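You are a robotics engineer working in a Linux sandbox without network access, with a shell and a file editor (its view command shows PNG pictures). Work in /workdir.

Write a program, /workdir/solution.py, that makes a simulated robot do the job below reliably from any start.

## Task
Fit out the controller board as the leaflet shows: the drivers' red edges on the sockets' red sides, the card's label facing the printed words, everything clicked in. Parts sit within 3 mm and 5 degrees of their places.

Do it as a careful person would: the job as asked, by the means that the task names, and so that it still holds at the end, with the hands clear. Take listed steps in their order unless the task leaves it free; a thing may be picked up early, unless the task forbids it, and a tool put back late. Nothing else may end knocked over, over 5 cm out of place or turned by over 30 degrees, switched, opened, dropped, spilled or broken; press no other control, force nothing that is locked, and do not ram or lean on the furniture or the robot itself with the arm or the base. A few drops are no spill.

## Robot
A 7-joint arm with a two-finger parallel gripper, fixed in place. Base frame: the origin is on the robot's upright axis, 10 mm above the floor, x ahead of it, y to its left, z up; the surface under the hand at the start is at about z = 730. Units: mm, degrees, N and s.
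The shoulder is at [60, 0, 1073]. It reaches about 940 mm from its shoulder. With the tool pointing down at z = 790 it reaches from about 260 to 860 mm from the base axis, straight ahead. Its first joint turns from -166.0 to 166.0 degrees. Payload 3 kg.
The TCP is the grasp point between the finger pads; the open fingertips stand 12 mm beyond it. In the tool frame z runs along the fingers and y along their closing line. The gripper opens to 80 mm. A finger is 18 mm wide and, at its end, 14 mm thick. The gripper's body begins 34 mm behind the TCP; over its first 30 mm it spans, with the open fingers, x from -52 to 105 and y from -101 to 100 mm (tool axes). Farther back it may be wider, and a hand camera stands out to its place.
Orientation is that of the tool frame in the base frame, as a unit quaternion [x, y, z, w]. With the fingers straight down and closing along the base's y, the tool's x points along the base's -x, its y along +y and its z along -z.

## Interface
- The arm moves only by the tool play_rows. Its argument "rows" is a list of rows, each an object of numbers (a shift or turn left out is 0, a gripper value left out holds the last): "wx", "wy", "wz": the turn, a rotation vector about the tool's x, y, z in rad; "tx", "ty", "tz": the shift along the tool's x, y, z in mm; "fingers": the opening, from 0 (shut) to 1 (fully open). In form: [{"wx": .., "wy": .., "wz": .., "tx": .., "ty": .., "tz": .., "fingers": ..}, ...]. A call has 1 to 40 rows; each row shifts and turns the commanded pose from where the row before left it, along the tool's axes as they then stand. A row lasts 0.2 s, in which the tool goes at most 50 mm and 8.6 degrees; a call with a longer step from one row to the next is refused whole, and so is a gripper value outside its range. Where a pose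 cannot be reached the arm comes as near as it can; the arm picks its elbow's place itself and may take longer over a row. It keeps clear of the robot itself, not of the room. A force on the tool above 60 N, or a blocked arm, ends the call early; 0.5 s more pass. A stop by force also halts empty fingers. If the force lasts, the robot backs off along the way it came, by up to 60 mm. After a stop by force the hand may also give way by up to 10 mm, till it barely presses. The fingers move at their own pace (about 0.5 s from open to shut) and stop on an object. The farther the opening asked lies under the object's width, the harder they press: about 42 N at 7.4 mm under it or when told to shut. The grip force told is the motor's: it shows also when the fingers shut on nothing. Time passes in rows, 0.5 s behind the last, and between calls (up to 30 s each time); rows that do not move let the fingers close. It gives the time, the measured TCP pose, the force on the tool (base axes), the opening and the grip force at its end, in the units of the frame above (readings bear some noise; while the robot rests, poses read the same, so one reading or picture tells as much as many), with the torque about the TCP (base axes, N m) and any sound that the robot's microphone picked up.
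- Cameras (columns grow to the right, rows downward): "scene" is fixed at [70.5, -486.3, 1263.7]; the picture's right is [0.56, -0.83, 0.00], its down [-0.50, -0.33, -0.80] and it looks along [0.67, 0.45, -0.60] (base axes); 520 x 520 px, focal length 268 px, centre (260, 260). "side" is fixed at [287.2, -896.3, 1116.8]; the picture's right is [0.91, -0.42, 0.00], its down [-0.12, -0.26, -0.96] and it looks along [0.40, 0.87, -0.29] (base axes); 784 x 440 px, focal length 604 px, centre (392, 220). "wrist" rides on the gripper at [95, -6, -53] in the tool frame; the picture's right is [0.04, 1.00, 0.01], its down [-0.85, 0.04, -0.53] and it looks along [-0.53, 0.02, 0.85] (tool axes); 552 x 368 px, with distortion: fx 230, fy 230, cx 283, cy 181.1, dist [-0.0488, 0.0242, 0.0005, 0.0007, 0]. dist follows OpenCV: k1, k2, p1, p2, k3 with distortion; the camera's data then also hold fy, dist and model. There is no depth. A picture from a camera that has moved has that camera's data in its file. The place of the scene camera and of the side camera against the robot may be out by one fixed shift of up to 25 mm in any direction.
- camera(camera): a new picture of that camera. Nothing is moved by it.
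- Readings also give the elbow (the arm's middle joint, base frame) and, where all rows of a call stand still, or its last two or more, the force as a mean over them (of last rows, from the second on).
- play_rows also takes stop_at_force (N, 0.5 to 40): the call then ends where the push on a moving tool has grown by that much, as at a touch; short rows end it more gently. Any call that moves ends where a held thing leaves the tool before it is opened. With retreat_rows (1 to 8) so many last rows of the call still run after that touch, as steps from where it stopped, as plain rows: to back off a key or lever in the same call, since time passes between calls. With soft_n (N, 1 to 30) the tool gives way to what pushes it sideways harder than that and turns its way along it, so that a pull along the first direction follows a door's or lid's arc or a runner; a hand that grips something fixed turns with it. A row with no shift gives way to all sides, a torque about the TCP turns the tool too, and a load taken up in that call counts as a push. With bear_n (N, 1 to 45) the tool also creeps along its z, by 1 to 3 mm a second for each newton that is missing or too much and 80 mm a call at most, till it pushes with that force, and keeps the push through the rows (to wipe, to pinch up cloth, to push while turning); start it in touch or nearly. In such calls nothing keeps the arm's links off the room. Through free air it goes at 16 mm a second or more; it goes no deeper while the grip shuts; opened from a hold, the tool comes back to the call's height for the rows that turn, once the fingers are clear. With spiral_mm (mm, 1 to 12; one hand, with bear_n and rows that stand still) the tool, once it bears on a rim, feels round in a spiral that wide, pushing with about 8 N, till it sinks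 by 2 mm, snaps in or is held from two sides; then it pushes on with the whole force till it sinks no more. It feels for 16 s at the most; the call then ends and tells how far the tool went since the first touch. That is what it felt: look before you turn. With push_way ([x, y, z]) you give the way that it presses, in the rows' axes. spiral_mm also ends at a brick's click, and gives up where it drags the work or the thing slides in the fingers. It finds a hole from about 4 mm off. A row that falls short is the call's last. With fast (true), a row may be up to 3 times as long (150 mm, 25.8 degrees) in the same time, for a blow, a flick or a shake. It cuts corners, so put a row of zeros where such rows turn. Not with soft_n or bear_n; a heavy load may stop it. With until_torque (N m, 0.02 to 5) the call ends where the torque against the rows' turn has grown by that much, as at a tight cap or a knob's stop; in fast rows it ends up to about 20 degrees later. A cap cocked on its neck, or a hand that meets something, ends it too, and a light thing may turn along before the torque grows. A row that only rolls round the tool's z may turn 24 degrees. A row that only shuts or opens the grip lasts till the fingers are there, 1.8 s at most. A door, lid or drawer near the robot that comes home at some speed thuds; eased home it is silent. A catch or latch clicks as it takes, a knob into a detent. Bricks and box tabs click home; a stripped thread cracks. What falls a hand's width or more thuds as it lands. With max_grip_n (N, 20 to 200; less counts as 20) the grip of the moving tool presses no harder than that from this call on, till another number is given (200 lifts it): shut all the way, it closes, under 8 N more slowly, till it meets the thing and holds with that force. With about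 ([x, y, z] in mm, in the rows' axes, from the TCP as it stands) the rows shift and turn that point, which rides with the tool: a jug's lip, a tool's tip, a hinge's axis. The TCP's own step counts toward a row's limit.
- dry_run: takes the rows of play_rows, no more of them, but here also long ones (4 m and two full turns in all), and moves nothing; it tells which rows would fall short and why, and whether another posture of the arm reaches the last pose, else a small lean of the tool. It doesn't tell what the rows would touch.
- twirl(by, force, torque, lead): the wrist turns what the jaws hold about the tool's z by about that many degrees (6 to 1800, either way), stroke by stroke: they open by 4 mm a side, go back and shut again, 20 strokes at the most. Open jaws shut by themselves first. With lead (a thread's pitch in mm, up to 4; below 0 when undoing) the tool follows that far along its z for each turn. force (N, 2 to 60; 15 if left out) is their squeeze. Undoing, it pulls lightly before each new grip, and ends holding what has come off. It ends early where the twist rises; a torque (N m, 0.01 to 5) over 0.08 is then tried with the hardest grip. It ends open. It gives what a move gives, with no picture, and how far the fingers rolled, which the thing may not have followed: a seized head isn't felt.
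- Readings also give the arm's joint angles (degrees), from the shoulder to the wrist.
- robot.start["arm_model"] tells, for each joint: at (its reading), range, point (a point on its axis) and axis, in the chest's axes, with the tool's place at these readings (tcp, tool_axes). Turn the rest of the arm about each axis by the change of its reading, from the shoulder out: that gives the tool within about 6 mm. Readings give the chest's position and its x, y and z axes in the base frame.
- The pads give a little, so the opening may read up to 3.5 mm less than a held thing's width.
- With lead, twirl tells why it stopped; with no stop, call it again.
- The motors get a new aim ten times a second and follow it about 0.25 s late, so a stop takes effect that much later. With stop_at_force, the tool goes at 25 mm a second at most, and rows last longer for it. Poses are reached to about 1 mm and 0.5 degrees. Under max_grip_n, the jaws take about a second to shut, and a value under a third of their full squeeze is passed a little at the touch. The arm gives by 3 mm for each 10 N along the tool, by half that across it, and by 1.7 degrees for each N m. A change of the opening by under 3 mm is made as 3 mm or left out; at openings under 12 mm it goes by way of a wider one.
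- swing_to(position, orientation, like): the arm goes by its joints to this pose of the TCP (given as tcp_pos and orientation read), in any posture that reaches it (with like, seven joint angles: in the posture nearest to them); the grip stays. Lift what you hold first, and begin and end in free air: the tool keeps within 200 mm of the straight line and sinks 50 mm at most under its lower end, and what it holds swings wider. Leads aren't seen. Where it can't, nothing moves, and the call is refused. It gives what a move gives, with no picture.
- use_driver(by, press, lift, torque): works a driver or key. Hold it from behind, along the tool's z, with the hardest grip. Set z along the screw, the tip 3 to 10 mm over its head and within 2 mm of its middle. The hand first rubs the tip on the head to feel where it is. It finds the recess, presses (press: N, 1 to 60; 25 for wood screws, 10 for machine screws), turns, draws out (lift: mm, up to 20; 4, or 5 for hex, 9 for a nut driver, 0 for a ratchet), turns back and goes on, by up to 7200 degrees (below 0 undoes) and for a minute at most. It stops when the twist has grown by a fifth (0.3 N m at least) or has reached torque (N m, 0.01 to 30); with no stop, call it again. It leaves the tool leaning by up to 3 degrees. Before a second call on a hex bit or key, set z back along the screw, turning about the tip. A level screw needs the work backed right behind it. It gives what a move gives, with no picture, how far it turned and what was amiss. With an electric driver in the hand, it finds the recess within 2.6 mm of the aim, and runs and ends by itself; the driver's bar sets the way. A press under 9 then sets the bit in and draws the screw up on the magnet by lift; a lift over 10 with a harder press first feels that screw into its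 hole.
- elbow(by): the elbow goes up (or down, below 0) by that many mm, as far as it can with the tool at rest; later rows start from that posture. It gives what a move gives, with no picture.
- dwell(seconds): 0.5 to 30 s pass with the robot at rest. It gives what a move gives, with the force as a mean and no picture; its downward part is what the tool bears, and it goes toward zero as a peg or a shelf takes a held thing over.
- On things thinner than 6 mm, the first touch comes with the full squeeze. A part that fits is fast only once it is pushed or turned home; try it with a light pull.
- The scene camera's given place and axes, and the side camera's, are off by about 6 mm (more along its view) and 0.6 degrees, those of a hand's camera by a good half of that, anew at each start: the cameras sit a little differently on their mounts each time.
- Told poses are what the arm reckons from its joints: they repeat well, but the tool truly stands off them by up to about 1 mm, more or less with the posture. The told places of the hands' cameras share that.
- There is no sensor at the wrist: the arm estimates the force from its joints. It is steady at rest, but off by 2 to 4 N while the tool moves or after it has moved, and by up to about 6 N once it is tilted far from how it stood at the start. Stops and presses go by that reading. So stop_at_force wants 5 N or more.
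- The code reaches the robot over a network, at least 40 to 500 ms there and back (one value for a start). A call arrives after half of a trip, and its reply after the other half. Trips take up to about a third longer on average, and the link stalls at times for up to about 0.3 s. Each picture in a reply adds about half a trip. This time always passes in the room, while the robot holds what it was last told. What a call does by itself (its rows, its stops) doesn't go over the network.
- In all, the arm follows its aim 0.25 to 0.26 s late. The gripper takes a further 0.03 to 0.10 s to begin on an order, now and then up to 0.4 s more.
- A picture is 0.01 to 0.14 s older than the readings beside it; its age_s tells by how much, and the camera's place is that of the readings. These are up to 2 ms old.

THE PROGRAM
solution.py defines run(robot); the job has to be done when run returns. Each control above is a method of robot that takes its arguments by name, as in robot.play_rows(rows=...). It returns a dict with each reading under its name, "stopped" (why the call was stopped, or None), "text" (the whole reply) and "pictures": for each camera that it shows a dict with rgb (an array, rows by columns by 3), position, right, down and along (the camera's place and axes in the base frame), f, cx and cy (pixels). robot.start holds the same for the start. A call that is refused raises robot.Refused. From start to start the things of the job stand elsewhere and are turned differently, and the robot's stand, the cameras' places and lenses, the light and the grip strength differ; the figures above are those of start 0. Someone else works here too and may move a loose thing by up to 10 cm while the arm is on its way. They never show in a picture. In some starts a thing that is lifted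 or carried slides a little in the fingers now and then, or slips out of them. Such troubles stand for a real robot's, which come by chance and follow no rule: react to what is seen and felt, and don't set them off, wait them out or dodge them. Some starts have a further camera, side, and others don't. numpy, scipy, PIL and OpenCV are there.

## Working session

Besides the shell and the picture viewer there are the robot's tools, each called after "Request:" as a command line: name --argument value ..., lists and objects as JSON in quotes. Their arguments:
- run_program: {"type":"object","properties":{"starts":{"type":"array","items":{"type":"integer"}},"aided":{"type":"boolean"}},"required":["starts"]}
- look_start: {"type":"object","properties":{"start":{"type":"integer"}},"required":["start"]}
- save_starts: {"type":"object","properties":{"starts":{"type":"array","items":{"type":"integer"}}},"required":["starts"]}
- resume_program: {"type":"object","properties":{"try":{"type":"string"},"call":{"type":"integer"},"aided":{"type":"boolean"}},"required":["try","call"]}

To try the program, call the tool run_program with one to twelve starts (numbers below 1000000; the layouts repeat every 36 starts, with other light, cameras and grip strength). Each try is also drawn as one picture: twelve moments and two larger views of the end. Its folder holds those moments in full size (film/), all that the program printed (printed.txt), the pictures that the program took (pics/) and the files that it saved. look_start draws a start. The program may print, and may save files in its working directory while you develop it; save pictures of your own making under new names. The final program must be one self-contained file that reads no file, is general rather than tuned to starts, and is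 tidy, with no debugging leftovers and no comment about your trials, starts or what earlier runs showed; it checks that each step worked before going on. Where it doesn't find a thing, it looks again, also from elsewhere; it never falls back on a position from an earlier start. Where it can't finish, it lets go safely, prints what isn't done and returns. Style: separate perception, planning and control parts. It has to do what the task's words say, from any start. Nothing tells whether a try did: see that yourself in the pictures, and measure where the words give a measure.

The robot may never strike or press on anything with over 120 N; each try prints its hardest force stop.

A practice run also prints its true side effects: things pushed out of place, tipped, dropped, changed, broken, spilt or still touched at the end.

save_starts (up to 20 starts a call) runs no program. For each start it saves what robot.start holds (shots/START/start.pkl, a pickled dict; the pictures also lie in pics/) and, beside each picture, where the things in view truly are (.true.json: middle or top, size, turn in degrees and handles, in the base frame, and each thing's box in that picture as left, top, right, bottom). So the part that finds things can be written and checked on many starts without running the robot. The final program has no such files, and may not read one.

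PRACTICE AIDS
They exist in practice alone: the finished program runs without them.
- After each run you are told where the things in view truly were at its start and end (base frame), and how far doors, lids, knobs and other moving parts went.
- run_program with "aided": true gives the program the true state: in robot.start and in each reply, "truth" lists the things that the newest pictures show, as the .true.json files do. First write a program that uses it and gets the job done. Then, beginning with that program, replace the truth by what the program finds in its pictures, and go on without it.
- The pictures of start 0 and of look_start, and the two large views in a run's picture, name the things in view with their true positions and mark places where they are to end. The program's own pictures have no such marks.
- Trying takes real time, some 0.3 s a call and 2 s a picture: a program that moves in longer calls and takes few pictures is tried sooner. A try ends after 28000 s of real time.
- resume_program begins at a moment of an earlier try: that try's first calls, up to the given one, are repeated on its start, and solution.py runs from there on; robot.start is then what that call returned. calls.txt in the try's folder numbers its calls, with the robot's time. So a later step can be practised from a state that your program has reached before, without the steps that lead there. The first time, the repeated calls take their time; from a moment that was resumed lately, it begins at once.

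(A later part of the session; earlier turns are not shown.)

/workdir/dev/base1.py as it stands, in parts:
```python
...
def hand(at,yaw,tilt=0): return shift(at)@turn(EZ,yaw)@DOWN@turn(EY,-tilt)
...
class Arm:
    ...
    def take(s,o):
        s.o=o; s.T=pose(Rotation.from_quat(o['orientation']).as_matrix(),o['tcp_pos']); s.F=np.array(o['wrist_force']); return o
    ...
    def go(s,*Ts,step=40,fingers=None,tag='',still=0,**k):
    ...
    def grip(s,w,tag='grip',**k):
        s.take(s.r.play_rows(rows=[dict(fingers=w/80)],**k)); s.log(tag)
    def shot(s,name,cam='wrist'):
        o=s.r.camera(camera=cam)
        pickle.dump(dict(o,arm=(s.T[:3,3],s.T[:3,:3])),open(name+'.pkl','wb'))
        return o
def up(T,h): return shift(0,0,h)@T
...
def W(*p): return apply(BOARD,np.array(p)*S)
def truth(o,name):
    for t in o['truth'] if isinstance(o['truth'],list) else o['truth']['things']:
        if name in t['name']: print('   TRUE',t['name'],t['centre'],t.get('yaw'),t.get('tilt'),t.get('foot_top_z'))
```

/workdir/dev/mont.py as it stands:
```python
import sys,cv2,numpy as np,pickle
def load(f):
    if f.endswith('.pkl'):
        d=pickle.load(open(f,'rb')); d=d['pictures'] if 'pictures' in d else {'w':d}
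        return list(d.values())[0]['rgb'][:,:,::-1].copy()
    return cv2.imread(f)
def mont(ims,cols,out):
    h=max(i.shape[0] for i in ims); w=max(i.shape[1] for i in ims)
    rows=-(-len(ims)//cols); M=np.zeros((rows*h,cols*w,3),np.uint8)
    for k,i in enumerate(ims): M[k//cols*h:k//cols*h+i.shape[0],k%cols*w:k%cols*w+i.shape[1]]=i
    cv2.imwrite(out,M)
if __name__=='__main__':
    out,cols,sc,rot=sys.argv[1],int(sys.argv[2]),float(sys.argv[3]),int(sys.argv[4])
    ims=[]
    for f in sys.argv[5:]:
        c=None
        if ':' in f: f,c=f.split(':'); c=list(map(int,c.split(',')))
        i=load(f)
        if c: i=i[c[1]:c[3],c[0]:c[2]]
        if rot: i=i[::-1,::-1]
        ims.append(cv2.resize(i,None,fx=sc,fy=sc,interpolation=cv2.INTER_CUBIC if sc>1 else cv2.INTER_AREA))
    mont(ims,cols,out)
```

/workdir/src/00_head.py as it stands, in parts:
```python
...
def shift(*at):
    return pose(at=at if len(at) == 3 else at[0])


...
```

```bash
cd /workdir && cut -c1-150 runs/014_start0/printed.txt | grep -v '^ *$'; python dev/mont.py /tmp/a.png 3 1.15 1 runs/014_start0/{plug0,plug1,plug2,plug2b,plug3,plug4,fan2b,fan3,fan4}.pkl
```

```text
pre 2.7 z 779.0 err [-0.55 -0.49  0.3 ] F [-0.1, 0.5, 0.3] w 42.0 0.1 
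down 4.3 z 754.0 err [0.05 0.41 0.3 ] F [0.3, 0.7, 2.8] w 42.0 0.0 
grip 5.5 z 753.7 err [-0.05  0.41  0.  ] F [0.2, 0.9, 2.8] w 29.3 41.6 
carry 9.7 z 744.8 err [-0.49  0.43  0.1 ] F [-1.7, 0.9, 0.7] w 29.3 42.1 
grip 11.0 z 744.8 err [-0.49  0.43  0.1 ] F [-1.4, 1.1, 0.6] w 42.3 0.1 
tilt 18.8 z 748.1 err [-0.46  0.34  0.07] F [-0.9, 0.6, 2.6] w 42.3 0.1 
grip 21.0 z 747.7 err [-0.46  0.24 -0.33] F [-0.5, 0.8, 1.9] w 29.3 41.9 
tilt 35.999999999999986 19.418136661867152
 25.6 z 754.9 err [-0.34  0.07 -0.22] F [1.8, 0.7, 0.9] w 29.3 42.1 
set 27.5 z 750.6 err [-0.04  0.17  0.48] F [1.0, 0.7, 1.5] w 29.3 41.9 
grip 28.7 z 750.7 err [-0.14  0.17  0.58] F [1.2, 0.9, 1.7] w 42.3 0.1 
 29.8 z 780.4 err [-0.74  0.17  0.28] F [-0.3, 1.9, 0.0] w 42.3 0.1 
   TRUE four-way terminal plug [413.0, -143.0, 741.0] -174.0 0 [731.0, 752.0]
 34.6 z 753.8 err [-0.28 -0.1   0.1 ] F [-0.6, 0.0, 2.0] w 24.4 0.1 
grip 35.8 z 754.0 err [-0.38 -0.1   0.3 ] F [-0.6, -0.1, 2.1] w 11.9 42.3 
front [1.  0.1 0. ]
carry 40.7 z 783.3 err [-0.57  1.04  0.24] F [-1.4, -0.5, 1.6] w 11.9 41.6 
h0.0 42.4 z 781.8 err [-0.57  0.94  0.74] F [-1.0, -0.3, 3.0] w 11.9 42.0 
h-1.5 43.5 z 781.2 err [-0.47  0.74  1.64] F [-2.0, 0.0, 5.6] w 11.9 42.1 
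h-3.0 44.5 z 780.6 err [-0.27  0.64  2.54] F [-2.6, 0.2, 8.1] w 11.9 41.9 
h-4.5 45.5 z 780.1 err [-0.17  0.44  3.54] F [-3.6, 0.6, 10.8] w 11.9 41.4 
h-6.0 46.5 z 779.9 err [-0.07  0.44  4.84] F [-4.6, 0.7, 13.9] w 11.9 41.9 
h-7.5 47.5 z 779.7 err [0.23 0.24 6.14] F [-5.3, 1.3, 15.9] w 11.9 41.9 
h-9.0 48.6 z 779.7 err [0.23 0.24 7.64] F [-5.0, 0.3, 17.9] w 11.9 42.2 
h-10.5 49.6 z 779.1 err [0.33 0.04 8.54] F [-6.3, 0.5, 21.4] w 11.9 42.8 
h-12.0 50.6 z 778.0 err [ 0.73 -0.16  8.94] F [-5.9, 0.0, 22.8] w 11.9 41.5 
h-13.5 51.7 z 778.0 err [ 0.73 -0.16 10.44] F [-5.3, 1.2, 24.6] w 11.9 42.4 
h-15.0 52.7 z 777.8 err [ 0.83 -0.16 11.74] F [-5.9, 1.7, 26.4] w 11.9 42.0 
h-16.5 53.7 z 777.3 err [ 0.73 -0.06 12.74] F [-6.9, 1.9, 28.9] w 11.9 42.3 
h-18.0 54.7 z 773.5 err [ 0.93 -0.26 10.44] F [-4.6, -0.5, 24.4] w 11.9 41.8 ['heard: snap']
 56.2 z 773.7 err [-0.57  0.44  0.2 ] F [0.8, -1.9, 2.1] w 11.9 42.1 
grip 57.2 z 773.7 err [-0.57  0.64  0.2 ] F [0.1, -0.6, 1.5] w 23.8 0.1 
 58.5 z 821.3 err [-0.97  0.84  0.24] F [0.0, -0.7, 0.7] w 23.8 0.0 
   TRUE four-way terminal plug [598.0, -183.0, 761.0] 96.0 0 [750.0, 772.0]
pre 62.2 z 788.9 err [-0.85  1.29 -0.01] F [-0.5, -1.1, 0.0] w 60.0 0.1 
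down 64.0 z 763.6 err [-1.05  0.69 -0.31] F [-0.4, 0.3, 1.1] w 60.0 0.0 
grip 65.7 z 763.8 err [-1.05  0.39 -0.11] F [-0.5, 0.3, 0.9] w 38.9 42.3 
carry 68.9 z 806.2 err [-0.86  0.98  0.37] F [0.9, -0.7, 0.6] w 38.9 41.3 
h1.5 70.4 z 804.9 err [-0.56  1.18  0.57] F [0.3, -0.1, 1.7] w 38.9 42.2 
h0.0 71.4 z 803.6 err [-0.56  0.98  0.77] F [0.1, 0.4, 1.1] w 38.9 42.1 
h-1.5 72.4 z 802.6 err [-0.56  1.18  1.27] F [-0.2, 1.2, 3.0] w 38.9 42.1 
h-3.0 73.4 z 800.0 err [-0.66  1.28  0.17] F [0.1, 0.2, 1.3] w 38.9 41.4 
h-4.5 74.4 z 799.1 err [-0.46  1.08  0.77] F [0.1, -0.6, 1.3] w 38.9 42.1 
h-6.0 75.5 z 797.9 err [-0.36  0.98  1.07] F [0.4, -0.4, 2.6] w 38.9 41.9 
h-7.5 76.5 z 797.6 err [-0.26  0.98  2.27] F [0.3, -0.4, 6.2] w 38.9 42.0 
h-9.0 77.5 z 797.5 err [-0.16  1.08  3.67] F [-0.6, 0.0, 8.4] w 38.9 42.0 
h-10.5 78.5 z 797.2 err [0.04 1.08 4.87] F [-1.6, 0.0, 10.4] w 38.9 41.9 
h-12.0 79.6 z 796.3 err [-0.16  1.28  5.47] F [-3.5, 0.3, 14.6] w 38.9 42.2 ['heard: snap']
 81.1 z 796.3 err [-0.16  1.28  0.  ] F [1.5, -0.5, 2.4] w 38.9 41.9 
grip 82.3 z 796.4 err [-0.26  1.18  0.1 ] F [0.5, -0.3, 1.7] w 59.7 0.1 
 83.5 z 843.6 err [-1.06  0.98  0.77] F [0.7, 0.4, 0.0] w 59.7 0.2 
   TRUE fan bracket [644.0, -113.0, 786.0] 96.0 0 [779.0, 793.0]
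```

View /tmp/a.png

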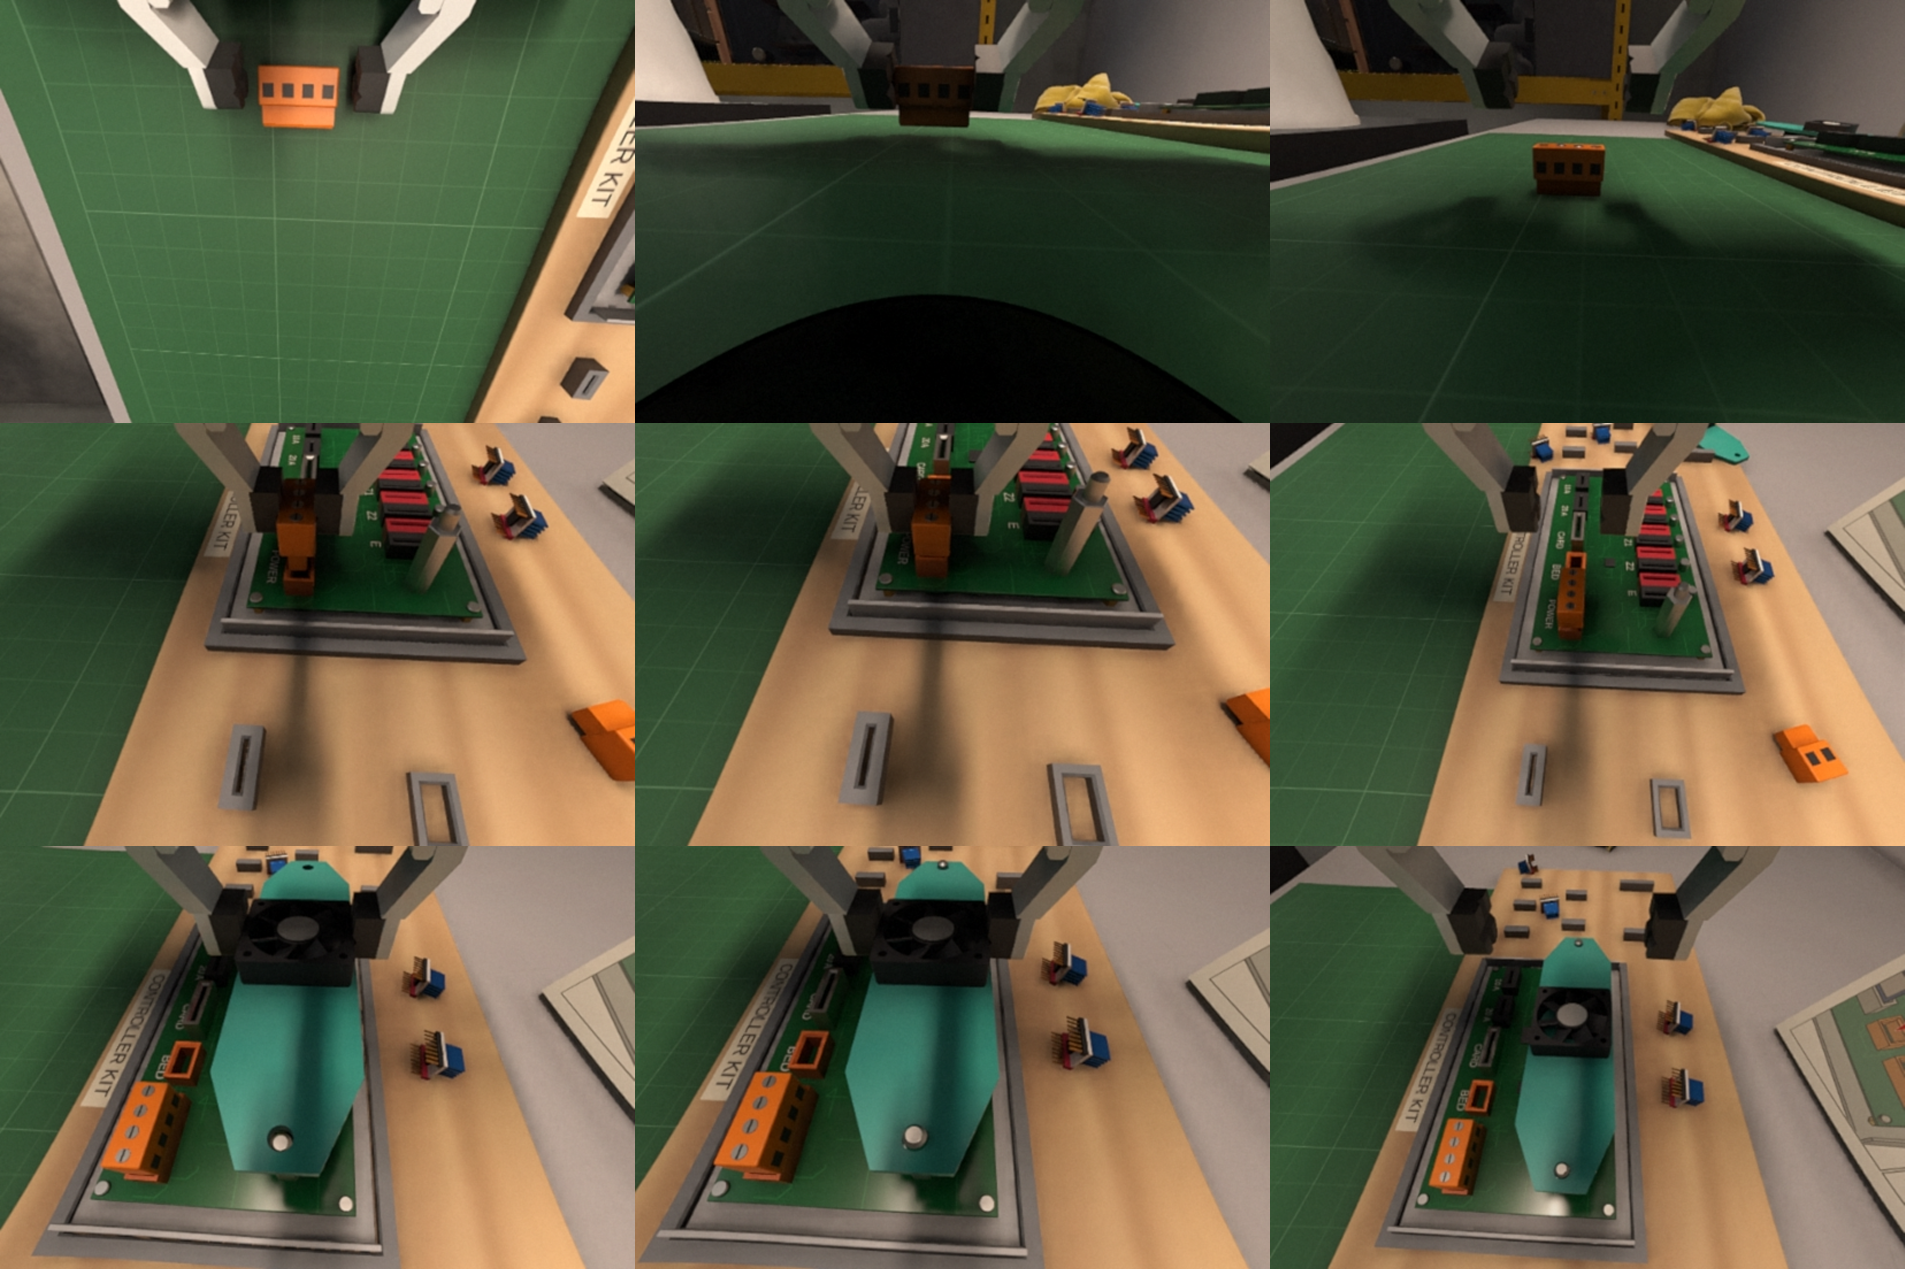

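```bash
cd /workdir && grep -n -B1 -A2 "54.9" runs/013_start0/calls.txt; grep -A1 "40.7" runs/014_start0/calls.txt; grep -A1 "34.5" runs/011_start0/calls.txt; grep -E '^h|over' runs/008_start0/printed.txt | cut -c1-100
cp solution.py dev/exp_mech.py
cat > dev/exp2.py <<'E'
def run(robot):
    a=Arm(robot)
    w=a.o['width']
    I=hand(W(-36,-28,18.6+6.5+14),95.64) if w<6 else hand(W(66,-28,18.6+8+15),95.64) if w<14 else hand(W(0,24,18.1)+[0,0,19.5],95.64)
    def rep(t): print('   >>',t,'rel',(a.T[:3,3]-I[:3,3])@BOARD[:3,:3],'F',a.F@BOARD[:3,:3],[l for l in a.o['text'].split('\n') if 'heard' in l or 'stop' in l or 'spiral' in l or 'touch' in l])
    a.log=lambda t:None
    for dx,dy in [(0,3),(0,2),(0,1.4),(0,.8),(0,0),(0,-.8),(0,-1.4),(0,-2),(3,0),(2,0),(1.4,0),(.8,0),(-.8,0),(-1.4,0),(-2,0)]:
        J=shift(BOARD[:3,:3]@[dx,dy,0])@I
        a.go(up(J,8),up(J,2.5),step=3); p=(a.T[:3,3]-I[:3,3])@BOARD[:3,:3]
        a.go(up(J,-7 if w<14 else -3.5),step=1,tag='h'); rep(f'{p}')
        if 'heard' in a.o['text']: break
        a.go(up(J,8),step=3)
    J=shift(BOARD[:3,:3]@[1.5,1.5,0])@I
    a.go(up(J,8),up(J,2),step=3); a.shot('a')
    t=a.o['t']; a.take(robot.play_rows(rows=[{}]*5,bear_n=42,spiral_mm=3)); rep('spiral'); print(a.o['t']-t,a.o['text'][-400:]); a.shot('b')
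E
cat src/00_head.py dev/base1.py dev/exp2.py > solution.py
```

```text
27-27 51.7 s play_rows
28:28 54.9 s play_rows
29-29 55.2 s camera
30-30 56.4 s play_rows
17 40.7 s play_rows
18 41.2 s camera
17 34.5 s play_rows
18 34.8 s camera
over 38.8 z 798.3 err [0.08 0.26 0.13] [ 0.08  0.08 -0.13] F [-1.1, 0.2, 0.4] w 1.2 42.1 
h1.0 40.3 z 796.2 err [0.38 0.26 0.03] [ 0.08  0.08 -0.13] F [-1.3, 0.2, 0.7] w 1.2 41.7 
h-0.5 41.3 z 794.9 err [0.58 0.36 0.23] [ 0.08  0.08 -0.13] F [-1.0, 0.4, 1.5] w 1.2 42.1 
h-2.0 42.3 z 793.4 err [-0.02  0.06  0.23] [ 0.08  0.08 -0.13] F [-0.7, 0.6, 1.7] w 1.2 42.2 
h-3.5 43.3 z 792.6 err [0.28 0.16 0.93] [ 0.08  0.08 -0.13] F [-0.6, 0.4, 2.1] w 1.2 42.1 
h-5.0 44.3 z 790.8 err [0.08 0.16 0.63] [ 0.08  0.08 -0.13] F [-0.5, 0.5, 4.6] w 1.2 42.4 
h-6.5 45.4 z 788.9 err [0.08 0.26 0.23] [ 0.08  0.08 -0.13] F [-0.3, 0.2, 3.3] w 1.2 41.9 
h-8.0 46.5 z 788.5 err [0.08 0.26 1.33] [ 0.08  0.08 -0.13] F [-1.1, 0.3, 4.4] w 1.2 42.2 
h-9.5 47.5 z 787.5 err [0.28 0.26 1.83] [ 0.08  0.08 -0.13] F [-1.4, 0.0, 5.9] w 1.2 41.9 
h-11.0 48.5 z 786.6 err [0.28 0.16 2.43] [ 0.08  0.08 -0.13] F [-1.6, 0.0, 6.3] w 1.2 42.1 
h-12.5 49.6 z 786.4 err [0.18 0.16 3.73] [ 0.16  0.01 -0.05] F [-0.5, 1.1, 8.4] w 1.2 42.0 
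h-14.0 50.6 z 783.1 err [0.38 0.16 1.93] [ 0.08  0.08 -0.13] F [-1.9, 0.0, 7.1] w 1.2 42.2 ['heard: 
h-15.5 51.6 z 782.6 err [0.38 0.16 2.93] [ 0.16  0.01 -0.05] F [0.0, 1.4, 7.1] w 1.2 41.9 
h-17.0 52.7 z 782.3 err [0.48 0.26 4.13] [-0.01  0.16 -0.13] F [-2.9, 0.6, 11.0] w 1.2 41.6 
h-18.5 53.7 z 782.3 err [0.48 0.26 5.63] [ 0.    0.   -0.13] F [-2.2, 1.7, 12.7] w 1.2 41.8 
h-20.0 54.7 z 782.3 err [0.68 0.16 7.13] [-0.16 -0.01 -0.13] F [-3.7, 2.1, 17.3] w 1.2 42.3 
h-21.5 55.7 z 782.2 err [0.68 0.16 8.53] [-0.08 -0.08 -0.13] F [-3.5, 0.4, 19.2] w 1.2 42.3 
h-23.0 56.7 z 782.2 err [ 0.78  0.16 10.03] [-0.08 -0.08 -0.13] F [-5.3, 0.8, 23.8] w 1.2 42.5 
```

Request:
resume_program --try "013_start0" --call 28 --aided true

```text
start 0: the program ran to its end; ended at 154 s after 49 calls; force stops 1, the hardest at 65 N; side effects: controller fuse20 is still touched; picture: runs/015_start0/film.png
truly, at the start (base frame, mm): stepper driver middle [590.0, 72.0, 747.0], turned -66.0 degrees; stepper driver middle [533.0, 21.0, 747.0], turned -44.0 degrees; stepper driver middle [541.0, 166.0, 747.0], turned -162.0 degrees; stepper driver middle [713.0, -66.0, 747.0], turned -6.0 degrees; stepper driver middle [715.0, -123.0, 747.0], turned -1.0 degrees; red fuse middle [697.0, -383.0, 742.0], turned -145.0 degrees; yellow fuse middle [576.0, -366.0, 742.0], turned 138.0 degrees; memory card middle [618.0, -364.0, 755.0], turned -97.0 degrees; two-way terminal plug middle [716.0, -242.0, 746.0], turned 22.0 degrees; four-way terminal plug middle [552.0, -268.0, 746.0], turned -116.0 degrees; fan bracket middle [689.0, 107.0, 753.0], turned 129.0 degrees; controller board middle [620.0, -116.0, 763.0], turned -84.0 degrees; controller kit board middle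 [644.0, -113.0, 740.0], turned -84.0 degrees
truly, at the end (base frame, mm): stepper driver middle [591.0, 72.0, 747.0], turned -66.0 degrees; stepper driver middle [534.0, 21.0, 747.0], turned -44.0 degrees; stepper driver middle [543.0, 166.0, 747.0], turned -162.0 degrees; stepper driver middle [713.0, -66.0, 747.0], turned -6.0 degrees; stepper driver middle [716.0, -123.0, 747.0], turned -1.0 degrees; red fuse middle [698.0, -383.0, 742.0], turned -145.0 degrees; yellow fuse middle [589.0, -83.0, 761.0], turned 96.0 degrees; memory card middle [592.0, -119.0, 765.0], turned -84.0 degrees; two-way terminal plug middle [716.0, -242.0, 746.0], turned 22.0 degrees; four-way terminal plug middle [552.0, -269.0, 746.0], turned -116.0 degrees; fan bracket middle [688.0, 106.0, 754.0], turned 129.0 degrees; controller board middle [620.0, -116.0, 763.0], turned -84.0 degrees; controller kit board middle [644.0, -114.0, 740.0], turned -84.0 degrees; controller leaflet middle [936.0, -234.0, 863.0], turned -77.0 degrees
   >> [0.38 3.27 2.52] rel [0.06 4.11 0.32] F [-0.25 -3.59 21.8 ] []
   >> [-0.01  2.41  2.12] rel [0.46 3.06 0.32] F [-1.82 -3.14 21.  ] []
   >> [-0.29  1.63  1.52] rel [-0.11  2.42 -1.18] F [-3.72 -5.06 20.1 ] []
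   >> [-0.1   0.51  1.62] rel [ 0.22  1.68 -1.28] F [ 0.04 -4.73 20.7 ] []
   >> [-0.16 -0.19  1.72] rel [-0.08  0.7  -1.38] F [-1.97 -3.62 19.7 ] []
   >> [ 0.29 -0.64  1.42] rel [-0.01  0.4  -1.18] F [-0.46 -1.56 17.2 ] []
   >> [ 0.08 -1.82  1.12] rel [ 0.21 -1.53 -1.38] F [-0.92 -5.24 18.3 ] []
   >> [ 0.69 -1.68  1.02] rel [ 0.3  -1.64 -1.58] F [-0.96 -7.64 21.9 ] []
   >> [ 2.96 -0.1   0.92] rel [3.31 1.38 0.22] F [-1.63 -5.27 22.7 ] []
   >> [ 1.65 -0.17  0.52] rel [2.1  1.39 0.22] F [-0.76 -4.65 23.  ] []
   >> [ 1.26 -0.03  0.82] rel [ 0.95 -0.1  -0.78] F [-2.51 -9.1  24.7 ] []
   >> [0.97 0.1  0.82] rel [ 0.77  0.12 -0.48] F [-1.68 -7.87 25.9 ] []
   >> [-0.26 -0.18  0.62] rel [-0.04 -0.   -1.58] F [-2.59 -4.87 22.1 ] []
   >> [-0.94  0.09  0.42] rel [-0.22  0.22 -2.38] F [-1.53 -5.28 20.6 ] []
   >> [-1.74  0.17  0.42] rel [-0.83  0.18 -2.58] F [-2.05 -4.52 22.1 ] []
   >> spiral rel [-0.19 -0.49 -6.28] F [-0.68 -2.85  4.2 ] ['the tool went since the first touch: [-2.5, 1.1, -6.5]', 'heard: snap', 'stops so far: 1, the hardest at 65 N', 'stopped in row 5: the force on the tool passed its limit at 65 N (the readings are from after the stop); the commanded pose is now the measured one']
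5.599999999999994 urn about the tool's z of: [270.0, -140.0]
the tool went since the first touch: [-2.5, 1.1, -6.5]
chest position: [0.1, 0.1, 1073.0]
chest axes: [[1.0, 0.0, 0.0001], [0.0, 1.0, 0.0], [-0.0001, 0.0, 1.0]]
heard: snap
stops so far: 1, the hardest at 65 N
stopped in row 5: the force on the tool passed its limit at 65 N (the readings are from after the stop); the commanded pose is now the measured one
```

```bash
cd /workdir && cat > dev/exp2.py <<'E'
def run(robot):
    a=Arm(robot)
    w=a.o['width']
    I=hand(W(-36,-28,18.6+6.5+14),95.64) if w<6 else hand(W(66,-28,18.6+8+15),95.64) if w<14 else hand(W(0,24,18.1)+[0,0,19.5],95.64)
    def rep(t): print('   >>',t,'rel',(a.T[:3,3]-I[:3,3])@BOARD[:3,:3],'F',a.F@BOARD[:3,:3],[l for l in a.o['text'].split('\n') if 'heard' in l or 'stop' in l or 'spiral' in l or 'touch' in l])
    a.log=lambda t:None
    for dx,dy in ([(0,3),(0,2),(0,1),(0,0),(0,-1),(0,-2),(2,0),(1,0),(-1,0),(-2,0)] if w>6 else []):
        J=shift(BOARD[:3,:3]@[dx,dy,0])@I
        a.go(up(J,8),up(J,2.5),step=3); p=(a.T[:3,3]-I[:3,3])@BOARD[:3,:3]
        a.go(up(J,-6 if w<14 else -2.5),step=1,tag='h'); rep(f'{p}')
        if 'heard' in a.o['text']: break
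        a.go(up(J,8),step=3)
    J=I
    a.go(up(J,8),up(J,2),step=3); a.shot('a')
    t=a.o['t']; a.take(robot.play_rows(rows=[{}]*5,bear_n=42,spiral_mm=3)); rep('spiral'); print(a.o['t']-t,a.o['stopped']); a.shot('b')
E
cat src/00_head.py dev/base1.py dev/exp2.py > solution.py
```

```text
(no output)
```

Request:
resume_program --try "013_start0" --call 28 --aided true

```text
start 0: the program ran to its end; ended at 75 s after 4 calls; force stops 0; side effects: controller fuse20 is still touched; picture: runs/016_start0/film.png
truly, at the start (base frame, mm): stepper driver middle [590.0, 72.0, 747.0], turned -66.0 degrees; stepper driver middle [533.0, 21.0, 747.0], turned -44.0 degrees; stepper driver middle [541.0, 166.0, 747.0], turned -162.0 degrees; stepper driver middle [713.0, -66.0, 747.0], turned -6.0 degrees; stepper driver middle [715.0, -123.0, 747.0], turned -1.0 degrees; red fuse middle [697.0, -383.0, 742.0], turned -145.0 degrees; yellow fuse middle [576.0, -366.0, 742.0], turned 138.0 degrees; memory card middle [618.0, -364.0, 755.0], turned -97.0 degrees; two-way terminal plug middle [716.0, -242.0, 746.0], turned 22.0 degrees; four-way terminal plug middle [552.0, -268.0, 746.0], turned -116.0 degrees; fan bracket middle [689.0, 107.0, 753.0], turned 129.0 degrees; controller board middle [620.0, -116.0, 763.0], turned -84.0 degrees; controller kit board middle [644.0, -113.0, 740.0], turned -84.0 degrees
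truly, at the end (base frame, mm): stepper driver middle [592.0, 71.0, 747.0], turned -66.0 degrees; stepper driver middle [535.0, 20.0, 747.0], turned -44.0 degrees; stepper driver middle [543.0, 165.0, 747.0], turned -162.0 degrees; stepper driver middle [715.0, -67.0, 747.0], turned -6.0 degrees; stepper driver middle [718.0, -124.0, 747.0], turned -1.0 degrees; red fuse middle [700.0, -384.0, 742.0], turned -145.0 degrees; yellow fuse middle [592.0, -85.0, 767.0], turned 96.0 degrees; memory card middle [595.0, -120.0, 765.0], turned -84.0 degrees; two-way terminal plug middle [719.0, -243.0, 746.0], turned 22.0 degrees; four-way terminal plug middle [555.0, -269.0, 746.0], turned -116.0 degrees; fan bracket middle [690.0, 106.0, 753.0], turned 129.0 degrees; controller board middle [623.0, -117.0, 763.0], turned -84.0 degrees; controller kit board middle [646.0, -114.0, 740.0], turned -84.0 degrees; controller leaflet middle [936.0, -234.0, 863.0], turned -77.0 degrees
   >> spiral rel [ 1.67  2.14 -0.48] F [-4.62  0.05  7.6 ] ['the tool went since the first touch: [2.1, -1.3, -0.2]']
18.099999999999994 None
```

Request:
resume_program --try "014_start0" --call 17 --aided true

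```text
start 0: the program ran to its end; ended at 121 s after 34 calls; force stops 0; side effects: controller plug4 is still touched; picture: runs/017_start0/film.png
truly, at the start (base frame, mm): stepper driver middle [590.0, 72.0, 747.0], turned -66.0 degrees; stepper driver middle [533.0, 21.0, 747.0], turned -44.0 degrees; stepper driver middle [541.0, 166.0, 747.0], turned -162.0 degrees; stepper driver middle [713.0, -66.0, 747.0], turned -6.0 degrees; stepper driver middle [715.0, -123.0, 747.0], turned -1.0 degrees; red fuse middle [697.0, -383.0, 742.0], turned -145.0 degrees; yellow fuse middle [576.0, -366.0, 742.0], turned 138.0 degrees; memory card middle [618.0, -364.0, 755.0], turned -97.0 degrees; two-way terminal plug middle [716.0, -242.0, 746.0], turned 22.0 degrees; four-way terminal plug middle [552.0, -268.0, 746.0], turned -116.0 degrees; fan bracket middle [689.0, 107.0, 753.0], turned 129.0 degrees; controller board middle [620.0, -116.0, 763.0], turned -84.0 degrees; controller kit board middle [644.0, -113.0, 740.0], turned -84.0 degrees
truly, at the end (base frame, mm): stepper driver middle [592.0, 72.0, 747.0], turned -66.0 degrees; stepper driver middle [535.0, 21.0, 747.0], turned -44.0 degrees; stepper driver middle [544.0, 165.0, 747.0], turned -162.0 degrees; stepper driver middle [715.0, -66.0, 747.0], turned -6.0 degrees; stepper driver middle [717.0, -124.0, 747.0], turned -2.0 degrees; red fuse middle [699.0, -384.0, 742.0], turned -145.0 degrees; yellow fuse middle [576.0, -366.0, 742.0], turned 138.0 degrees; memory card middle [610.0, -349.0, 740.0], turned -99.0 degrees; two-way terminal plug middle [718.0, -243.0, 746.0], turned 22.0 degrees; four-way terminal plug middle [601.0, -185.0, 767.0], turned 96.0 degrees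; fan bracket middle [691.0, 106.0, 753.0], turned 129.0 degrees; controller board middle [622.0, -116.0, 763.0], turned -84.0 degrees; controller kit board middle [646.0, -114.0, 740.0], turned -85.0 degrees; controller leaflet middle [936.0, -234.0, 863.0], turned -77.0 degrees
   >> [0.65 2.98 2.54] rel [1.26 4.03 0.44] F [-2.06 -3.52 15.6 ] []
   >> [0.64 1.78 2.34] rel [0.9  2.45 0.44] F [-1.09 -4.92 14.9 ] []
   >> [0.58 1.18 2.64] rel [ 0.9   1.35 -1.06] F [-0.58 -2.86 10.7 ] []
   >> [ 0.73 -0.34  2.84] rel [ 0.45  0.89 -0.86] F [-0.98  0.3  10.  ] []
   >> [ 0.66 -1.04  3.44] rel [ 0.76 -0.04 -0.86] F [-1.82 -1.13  9.2 ] []
   >> [ 0.59 -1.74  4.04] rel [ 0.75 -1.15 -1.16] F [-0.9   1.09  7.5 ] []
   >> [ 2.04 -0.27  3.84] rel [1.8  0.35 0.14] F [-3.   -1.91 10.5 ] []
   >> [1.18 0.11 4.14] rel [ 1.76 -0.04 -0.16] F [-0.14 -3.5   7.9 ] []
   >> [-0.63  0.19  4.44] rel [-0.04  0.03 -0.26] F [-0.14 -2.4   8.3 ] []
   >> [-1.15 -0.06  5.14] rel [-0.77 -0.3   0.14] F [ 1.66 -1.47  8.4 ] []
   >> spiral rel [ 1.8   2.36 -0.96] F [-4.75  0.77  5.5 ] ['the tool went since the first touch: [2.4, -0.6, -0.3]']
18.10000000000001 None
```

Request:
resume_program --try "011_start0" --call 17 --aided true

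```text
start 0: the program ran to its end; ended at 91 s after 34 calls; force stops 0; side effects: controller driver1 is still touched; picture: runs/018_start0/film.png
truly, at the start (base frame, mm): stepper driver middle [590.0, 72.0, 747.0], turned -66.0 degrees; stepper driver middle [533.0, 21.0, 747.0], turned -44.0 degrees; stepper driver middle [541.0, 166.0, 747.0], turned -162.0 degrees; stepper driver middle [713.0, -66.0, 747.0], turned -6.0 degrees; stepper driver middle [715.0, -123.0, 747.0], turned -1.0 degrees; red fuse middle [697.0, -383.0, 742.0], turned -145.0 degrees; yellow fuse middle [576.0, -366.0, 742.0], turned 138.0 degrees; memory card middle [618.0, -364.0, 755.0], turned -97.0 degrees; two-way terminal plug middle [716.0, -242.0, 746.0], turned 22.0 degrees; four-way terminal plug middle [552.0, -268.0, 746.0], turned -116.0 degrees; fan bracket middle [689.0, 107.0, 753.0], turned 129.0 degrees; controller board middle [620.0, -116.0, 763.0], turned -84.0 degrees; controller kit board middle [644.0, -113.0, 740.0], turned -84.0 degrees
truly, at the end (base frame, mm): stepper driver middle [590.0, 72.0, 747.0], turned -66.0 degrees; stepper driver middle [645.0, -114.0, 763.0], turned -84.0 degrees; stepper driver middle [541.0, 166.0, 747.0], turned -162.0 degrees; stepper driver middle [713.0, -66.0, 747.0], turned -6.0 degrees; stepper driver middle [715.0, -123.0, 747.0], turned -1.0 degrees; red fuse middle [697.0, -383.0, 742.0], turned -145.0 degrees; yellow fuse middle [576.0, -366.0, 742.0], turned 138.0 degrees; memory card middle [619.0, -364.0, 755.0], turned -97.0 degrees; two-way terminal plug middle [716.0, -242.0, 746.0], turned 22.0 degrees; four-way terminal plug middle [552.0, -268.0, 746.0], turned -116.0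 degrees; fan bracket middle [689.0, 106.0, 753.0], turned 129.0 degrees; controller board middle [621.0, -116.0, 763.0], turned -84.0 degrees; controller kit board middle [644.0, -113.0, 740.0], turned -84.0 degrees; controller leaflet middle [936.0, -234.0, 863.0], turned -77.0 degrees
   >> [-0.36  3.19  2.4 ] rel [-0.11  3.77 -0.1 ] F [-0.72 -2.24  4.6 ] []
   >> [-0.55  2.3   2.5 ] rel [-0.4   2.79 -0.  ] F [-1.1 -2.   6.2] []
   >> [-0.51  1.7   2.3 ] rel [-0.46  2.2  -0.1 ] F [-0.27  1.33  8.  ] []
   >> [-0.28 -0.03  2.4 ] rel [ 0.12  0.93 -0.1 ] F [-0.8  -1.03  8.6 ] []
   >> [-0.46 -0.82  1.6 ] rel [-0.17  0.06 -0.1 ] F [-0.73 -2.34  8.9 ] []
   >> [-0.01 -1.37  1.9 ] rel [-0.18 -1.05 -0.2 ] F [ 1.22 -0.82  8.1 ] []
   >> [ 1.73 -0.03  1.8 ] rel [ 1.92  0.86 -0.  ] F [-2.31 -1.98  8.8 ] []
   >> [0.83 0.06 1.7 ] rel [ 1.02  0.94 -0.1 ] F [-0.75 -2.54  9.9 ] []
   >> [-1.58 -0.    1.1 ] rel [-1.57  0.09 -4.1 ] F [0.14 1.39 1.3 ] []
   >> [-2.51 -0.21  0.7 ] rel [-2.2  -0.14 -4.2 ] F [-0.59  1.16  2.2 ] []
   >> spiral rel [-1.53  0.49 -6.1 ] F [-0.62 -2.25  3.1 ] ['the tool went since the first touch: [-0.4, 1.4, -5.9]', 'heard: snap', 'stopped in row 5: it sank and bears again, or is held from two sides; the commanded pose is now the measured one']
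4.300000000000011 stopped in row 5: it sank and bears again, or is held from two sides; the commanded pose is now the measured one
```

```bash
cd /workdir && cat > dev/exp2.py <<'E'
def run(robot):
    a=Arm(robot); TZ=730.7
    a.go(up(a.aim,60),fingers=34); a.aim=a.T.copy()
    G=hand([606,-343,739.7+12.2],-12)
    a.go(up(G,50)); o=a.shot('a'); truth(o,'card')
    a.go(up(G,10),step=10); a.shot('b'); a.go(G,step=3,tag='down'); a.grip(0,max_grip_n=20); a.shot('c')
    a.go(up(G,50),step=10,tag='lift'); truth(a.shot('d'),'card')
E
cat src/00_head.py dev/base1.py dev/exp2.py > solution.py
python - <<'E'
import json,glob,numpy as np
for s in range(36):
    th={}
    for f in glob.glob(f'/workdir/shots/{s}/pics/*scene.true.json'):
        th=json.load(open(f))['things']
    b=[t for t in th if t['name']=='controller board'][0]; y=np.radians(b['yaw']); R=np.array([[np.cos(y),-np.sin(y)],[np.sin(y),np.cos(y)]]); z=b['foot_top_z'][0]
    out=[]
    for t in th:
        if 'board' in t['name']: continue
        p=(np.array(t['centre'][:2])-b['centre'][:2])@R
        n={'stepper driver':'D','red fuse':'R','yellow fuse':'Y','memory card':'C','two-way terminal plug':'2','four-way terminal plug':'4','fan bracket':'F'}.get(t['name'],t['name'])
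        out.append(f"{n}({p[0]:.0f},{p[1]:.0f},{t['centre'][2]-z:.0f}|{t.get('tilt')})")
    print(s,' '.join(out))
E
```

```text
0 D(-190,-10,8|104) D(-145,-72,8|104) D(-289,-49,8|104) D(-40,98,8|104) D(17,94,8|104) R(274,49,3|88) Y(244,-70,3|88) C(246,-28,16|0) 2(135,82,7|90) 4(144,-84,7|90) F(-215,92,14|6)Traceback (most recent call last):
  File "<stdin>", line 6, in <module>
IndexError: list index out of range
```

Request:
resume_program --try "011_start0" --call 32 --aided true

```text
start 0: the program ran to its end; ended at 65 s after 10 calls; force stops 0; side effects: none; picture: runs/019_start0/film.png
truly, at the start (base frame, mm): stepper driver middle [590.0, 72.0, 747.0], turned -66.0 degrees; stepper driver middle [533.0, 21.0, 747.0], turned -44.0 degrees; stepper driver middle [541.0, 166.0, 747.0], turned -162.0 degrees; stepper driver middle [713.0, -66.0, 747.0], turned -6.0 degrees; stepper driver middle [715.0, -123.0, 747.0], turned -1.0 degrees; red fuse middle [697.0, -383.0, 742.0], turned -145.0 degrees; yellow fuse middle [576.0, -366.0, 742.0], turned 138.0 degrees; memory card middle [618.0, -364.0, 755.0], turned -97.0 degrees; two-way terminal plug middle [716.0, -242.0, 746.0], turned 22.0 degrees; four-way terminal plug middle [552.0, -268.0, 746.0], turned -116.0 degrees; fan bracket middle [689.0, 107.0, 753.0], turned 129.0 degrees; controller board middle [620.0, -116.0, 763.0], turned -84.0 degrees; controller kit board middle [644.0, -113.0, 740.0], turned -84.0 degrees
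truly, at the end (base frame, mm): stepper driver middle [591.0, 83.0, 747.0], turned -65.0 degrees; stepper driver middle [646.0, -99.0, 763.0], turned -83.0 degrees; stepper driver middle [541.0, 177.0, 747.0], turned -162.0 degrees; stepper driver middle [714.0, -55.0, 747.0], turned -5.0 degrees; stepper driver middle [717.0, -112.0, 747.0], turned 0.0 degrees; red fuse middle [704.0, -381.0, 742.0], turned -144.0 degrees; yellow fuse middle [575.0, -361.0, 742.0], turned 138.0 degrees; memory card middle [616.0, -335.0, 740.0], turned -97.0 degrees; two-way terminal plug middle [718.0, -230.0, 746.0], turned 22.0 degrees; four-way terminal plug middle [538.0, -262.0, 737.0], turned -102.0 degrees; fan bracket middle [689.0, 117.0, 753.0], turned 131.0 degrees; controller board middle [622.0, -102.0, 763.0], turned -84.0 degrees; controller kit board middle [647.0, -100.0, 740.0], turned -84.0 degrees; controller leaflet middle [936.0, -234.0, 863.0], turned -77.0 degrees
 52.9 z 811.9 err [-2.4  2.5 -9.2] F [0.0, 0.9, -0.2] w 33.9 0.1 
 55.5 z 803.0 err [-0.2 -0.4  1.1] F [-2.1, 0.7, 0.4] w 33.9 0.1 
   TRUE memory card [613.0, -349.0, 740.0] -99.0 90 [739.0, 742.0]
 57.7 z 763.0 err [ 0.3 -0.8  1.1] F [-1.2, -0.6, -0.4] w 33.9 0.0 
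down 59.8 z 761.8 err [ 1.2 -0.9  9.9] F [-7.6, 3.9, 17.6] w 33.6 0.2 
grip 62.4 z 761.8 err [ 1.8 -4.9  9.9] F [-1.1, -5.9, 12.9] w 0.0 3.3 
lift 64.7 z 802.6 err [0.1 0.  0.7] F [0.0, 2.5, -0.4] w 0.0 0.1 
   TRUE memory card [616.0, -335.0, 740.0] -97.0 90 [739.0, 742.0]
```

```bash
cd /workdir && cat > dev/truths.py <<'E'
import json,glob,numpy as np
def things(s):
    th={}
    for f in glob.glob(f'/workdir/shots/{s}/pics/*.true.json'):
        for t in json.load(open(f))['things']: th[(t['name'],tuple(t['centre']))]=t
    return list(th.values())
if __name__=='__main__':
  for s in range(40):
    th=things(s)
    b=[t for t in th if t['name']=='controller kit board']
    if not b: print(s,'none'); continue
    b=b[0]; y=np.radians(b['yaw']); R=np.array([[np.cos(y),-np.sin(y)],[np.sin(y),np.cos(y)]]); z=b['foot_top_z'][0]+9; S=b['size'][0]/600
    out=[]
    for t in th:
        if 'kit board' in t['name']: continue
        p=(np.array(t['centre'][:2])-b['centre'][:2])@R+[0,24*S]
        n={'stepper driver':'D','red fuse':'R','yellow fuse':'Y','memory card':'C','two-way terminal plug':'2','four-way terminal plug':'4','fan bracket':'F','controller board':'B','controller leaflet':'L'}.get(t['name'],t['name'])
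        out.append(f"{n}({p[0]:.0f},{p[1]:.0f},{t['centre'][2]-z:.0f}|{t.get('tilt')})"+(f"{t['yaw']-b['yaw']:.0f}{t['size']}" if n=='L' else '') if n!='B' else '')
    print(s,[int(v) for v in b['centre'][:2]],int(b['yaw']),f'{S:.3f}',' '.join(sorted(out)))
E
python dev/truths.py
```

```text
0 [644, -113] -84 0.993  2(136,82,7|90) 4(145,-84,7|90) C(247,-28,16|0) D(-145,-73,8|104) D(-190,-11,8|104) D(-288,-49,8|104) D(-40,97,8|104) D(17,93,8|104) F(-214,92,14|6) R(274,48,3|88) Y(245,-70,3|88)
1 none
2 [594, 392] -40 0.950  2(144,90,5|90) 4(251,99,5|90) C(231,-34,14|0) D(-122,141,2|0) D(-203,-54,6|104) D(-254,-73,6|104) D(-273,-12,6|104) D(-65,120,6|104) F(-189,81,15|0) R(296,49,-7|88) Y(256,0,1|88) yellow towel(-493,79,15|None)
3 none
4 [536, 447] -47 0.955  2(239,43,6|90) 4(211,107,6|90) C(245,-56,15|0) D(-114,3,6|104) D(-154,-66,6|104) D(-318,49,2|180) D(-86,-124,-2|104) D(17,116,6|104) F(-191,79,16|0) R(210,1,2|88) Y(148,-78,2|88)
5 none
6 none
7 [603, 394] -44 0.955  2(47,101,6|90) 4(217,-11,6|90) C(231,-49,15|0) D(-135,26,7|104) D(-195,26,7|104) D(-225,-52,7|104) D(-240,159,1|104) D(-298,-7,1|104) F(-191,81,16|0) R(204,-72,2|88) Y(268,3,2|88)
8 none
9 [607, 280] -85 0.973  2(169,84,6|90) 4(220,78,6|90) C(264,-65,15|0) D(-163,35,7|104) D(-203,143,-2|104) D(-228,-60,7|104) D(-281,32,7|104) D(-288,-25,7|104) F(-195,82,16|0) L(124,255,124|0)1[420.0, 193.0, 265.0] R(201,-89,-2|119) Y(-54,-97,-7|88)
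10 [606, -14] -87 0.977  2(190,50,6|90) 4(129,-18,6|90) C(247,-66,15|0) D(-135,-18,7|104) D(-156,180,2|180) D(-248,145,0|104) D(-8,124,7|104) D(111,-103,2|180) F(-195,83,16|0) R(260,34,2|88) Y(250,99,2|88)
11 none
12 none
13 none
14 [683, 97] -90 0.925  2(-165,-12,6|90) 4(181,-78,6|90) C(258,-52,14|0) D(-120,-8,6|104) D(-156,-97,0|104) D(-195,-112,-2|104) D(-22,114,6|104) D(-290,25,2|180) F(-185,77,15|0) R(241,105,2|88) Y(-79,-92,-7|88)
15 none
16 [614, -259] -92 0.952  2(-6,106,5|90) 4(216,99,5|90) C(248,-68,15|0) D(-133,42,6|104) D(-201,133,2|147) D(-216,-90,3|67) D(-233,-8,6|104) D(-334,-10,-3|104) F(-203,86,15|0) R(302,9,-7|88) Y(258,82,1|88) yellow towel(-493,80,16|None)
17 [645, -144] -86 0.970  2(112,145,-3|90) 4(143,-78,6|90) C(231,-44,15|0) D(-169,-103,-2|104) D(-246,-105,0|104) D(-324,-15,-2|104) D(160,85,6|104) D(48,89,6|104) F(-195,80,16|0) R(238,-73,2|88) Y(283,4,2|88)
18 none
19 none
20 none
21 [574, -393] -97 0.942  2(-10,91,6|90) 4(220,56,6|90) C(249,-66,15|0) D(-129,-124,-2|104) D(-157,-31,6|104) D(-266,-6,6|104) D(-96,158,-2|104) D(159,1,8|107) F(-188,78,16|0) R(261,63,2|88) Y(204,-94,-7|88)
22 none
23 none
24 [622, 370] -42 0.998  2(-4,91,7|90) 4(196,-13,7|90) C(265,-60,16|0) D(-182,148,1|107) D(-208,-17,7|104) D(-276,27,7|104) D(-318,16,3|0) D(89,101,7|104) F(-199,83,17|0) R(-78,-96,-2|87) Y(140,-68,2|88)
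25 [605, 353] -41 0.972  2(86,83,7|90) 4(235,74,7|90) C(266,-48,16|0) D(-136,182,3|180) D(-216,-100,-2|104) D(-26,104,7|104) D(-273,28,7|104) D(148,-75,7|104) F(-204,73,17|0) R(250,12,2|88) Y(270,43,2|88)
26 [609, 335] -46 0.997  2(68,101,6|90) 4(276,91,6|90) C(264,-57,16|0) D(-126,-119,-2|104) D(-209,-10,11|0) D(-258,-2,7|104) D(-309,60,1|109) D(15,120,7|104) F(-196,73,17|0) R(205,-18,2|88) Y(190,-69,2|88)
27 [609, -325] -88 0.977  2(122,75,6|90) 4(287,15,6|90) C(237,-51,15|0) D(-139,15,11|0) D(-152,-99,0|104) D(-204,10,9|75) D(-285,-18,6|104) D(-291,18,6|104) F(-211,71,16|0) R(247,75,2|88) Y(223,-71,2|88) yellow towel(-494,78,16|None)
28 none
29 none
30 [698, 240] -46 0.962  2(50,92,6|90) 4(252,23,6|90) C(233,-53,16|0) D(-132,32,7|104) D(-242,-56,10|83) D(-247,19,7|104) D(-249,145,1|119) D(37,123,7|104) F(-192,82,17|0) R(230,79,2|88) Y(-130,-3,2|88)
31 [607, -131] -83 0.960  2(149,89,6|90) 4(133,-58,6|90) C(264,-48,15|0) D(-185,154,2|180) D(-216,-79,7|104) D(-244,-10,7|104) D(-297,68,2|180) D(-7,93,7|104) F(-211,69,16|0) R(195,-69,2|88) Y(-121,-74,2|88)
32 [571, 383] -46 0.935  2(120,73,6|90) 4(180,-99,-3|90) C(261,-53,15|0) D(-103,142,-2|104) D(-248,17,6|104) D(-305,4,-2|104) D(-63,-121,-2|104) D(60,89,6|104) F(-187,79,16|0) R(126,-53,2|88) Y(254,1,2|88)
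33 [597, -264] -87 0.938  2(224,114,5|90) 4(125,-59,5|90) C(256,-64,14|0) D(-170,172,-3|104) D(-179,-91,0|104) D(-309,-11,1|180) D(-7,118,6|104) D(-86,-89,1|180) F(-201,95,15|0) R(233,-86,-3|118) Y(245,44,1|88)
34 [587, -228] -93 0.927  2(-130,33,5|90) 4(308,92,-3|90) C(248,-62,14|0) D(-242,-94,0|104) D(-249,13,6|104) D(-324,28,2|180) D(-87,133,1|68) D(121,161,-2|104) F(-176,88,15|0) R(269,39,1|88) Y(-39,-96,-7|88)
35 [575, -282] -96 0.925  2(-106,146,-2|90) 4(231,57,6|90) C(250,-31,15|0) D(-148,-8,6|104) D(-155,143,2|180) D(-205,-64,6|104) D(-264,41,6|104) D(162,-8,6|104) F(-185,78,16|0) R(224,108,2|88) Y(229,-1,2|88)
36 none
37 [673, 291] -46 0.962  2(187,103,6|90) 4(255,5,6|90) C(255,-64,15|0) D(-122,146,-2|104) D(-206,-53,6|104) D(-312,-28,-2|104) D(-327,17,-2|104) D(128,71,6|104) F(-204,70,15|1) R(223,-53,2|88) Y(179,-6,2|88)
38 none
39 none
```

```bash
cd /workdir && ls shots/1 shots/1/pics shots/3/pics; head -c 600 shots/1/pics/000_scene.true.json; echo; head -c 600 shots/1/pics/000_wrist.true.json; python dev/mont.py /tmp/a.png 6 0.62 0 shots/{1,3,5,6,8,11,12,13,15,18,19,20,22,23,28,29,36,38}/pics/000_scene.png
```

```text
shots/1:
pics
start.pkl

shots/1/pics:
000_scene.json
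000_scene.png
000_scene.true.json
000_side.json
000_side.png
000_side.true.json
000_wrist.json
000_wrist.png
000_wrist.true.json

shots/3/pics:
000_scene.json
000_scene.png
000_scene.true.json
000_side.json
000_side.png
000_side.true.json
000_wrist.json
000_wrist.png
000_wrist.true.json
{"time_s": 0.0, "things": [{"name": "stepper driver", "centre": [638.0, 39.0, 744.0], "size": [15.0, 20.0, 22.0], "yaw": -81.0, "tilt": 104, "foot_top_z": [734.0, 754.0]}, {"name": "stepper driver", "centre": [611.0, -59.0, 752.0], "size": [15.0, 20.0, 22.0], "yaw": -17.0, "tilt": 104, "foot_top_z": [742.0, 762.0]}, {"name": "stepper driver", "centre": [668.0, 57.0, 746.0], "size": [15.0, 20.0, 22.0], "yaw": 118.0, "tilt": 104, "foot_top_z": [734.0, 758.0]}, {"name": "stepper driver", "centre": [803.0, -150.0, 744.0], "size": [15.0, 20.0, 22.0], "yaw": 86.0, "tilt": 104, "foot_top_z": [734.0, 
{"time_s": 0.0, "things": [{"name": "stepper driver", "centre": [638.0, 39.0, 744.0], "size": [15.0, 20.0, 22.0], "yaw": -81.0, "tilt": 104, "foot_top_z": [734.0, 754.0], "box": [221, 224, 234, 236]}, {"name": "stepper driver", "centre": [611.0, -59.0, 752.0], "size": [15.0, 20.0, 22.0], "yaw": -17.0, "tilt": 104, "foot_top_z": [742.0, 762.0], "box": [167, 222, 180, 234]}, {"name": "stepper driver", "centre": [668.0, 57.0, 746.0], "size": [15.0, 20.0, 22.0], "yaw": 118.0, "tilt": 104, "foot_top_z": [734.0, 758.0], "box": [233, 233, 243, 245]}, {"name": "stepper driver", "centre": [803.0, -150.
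```

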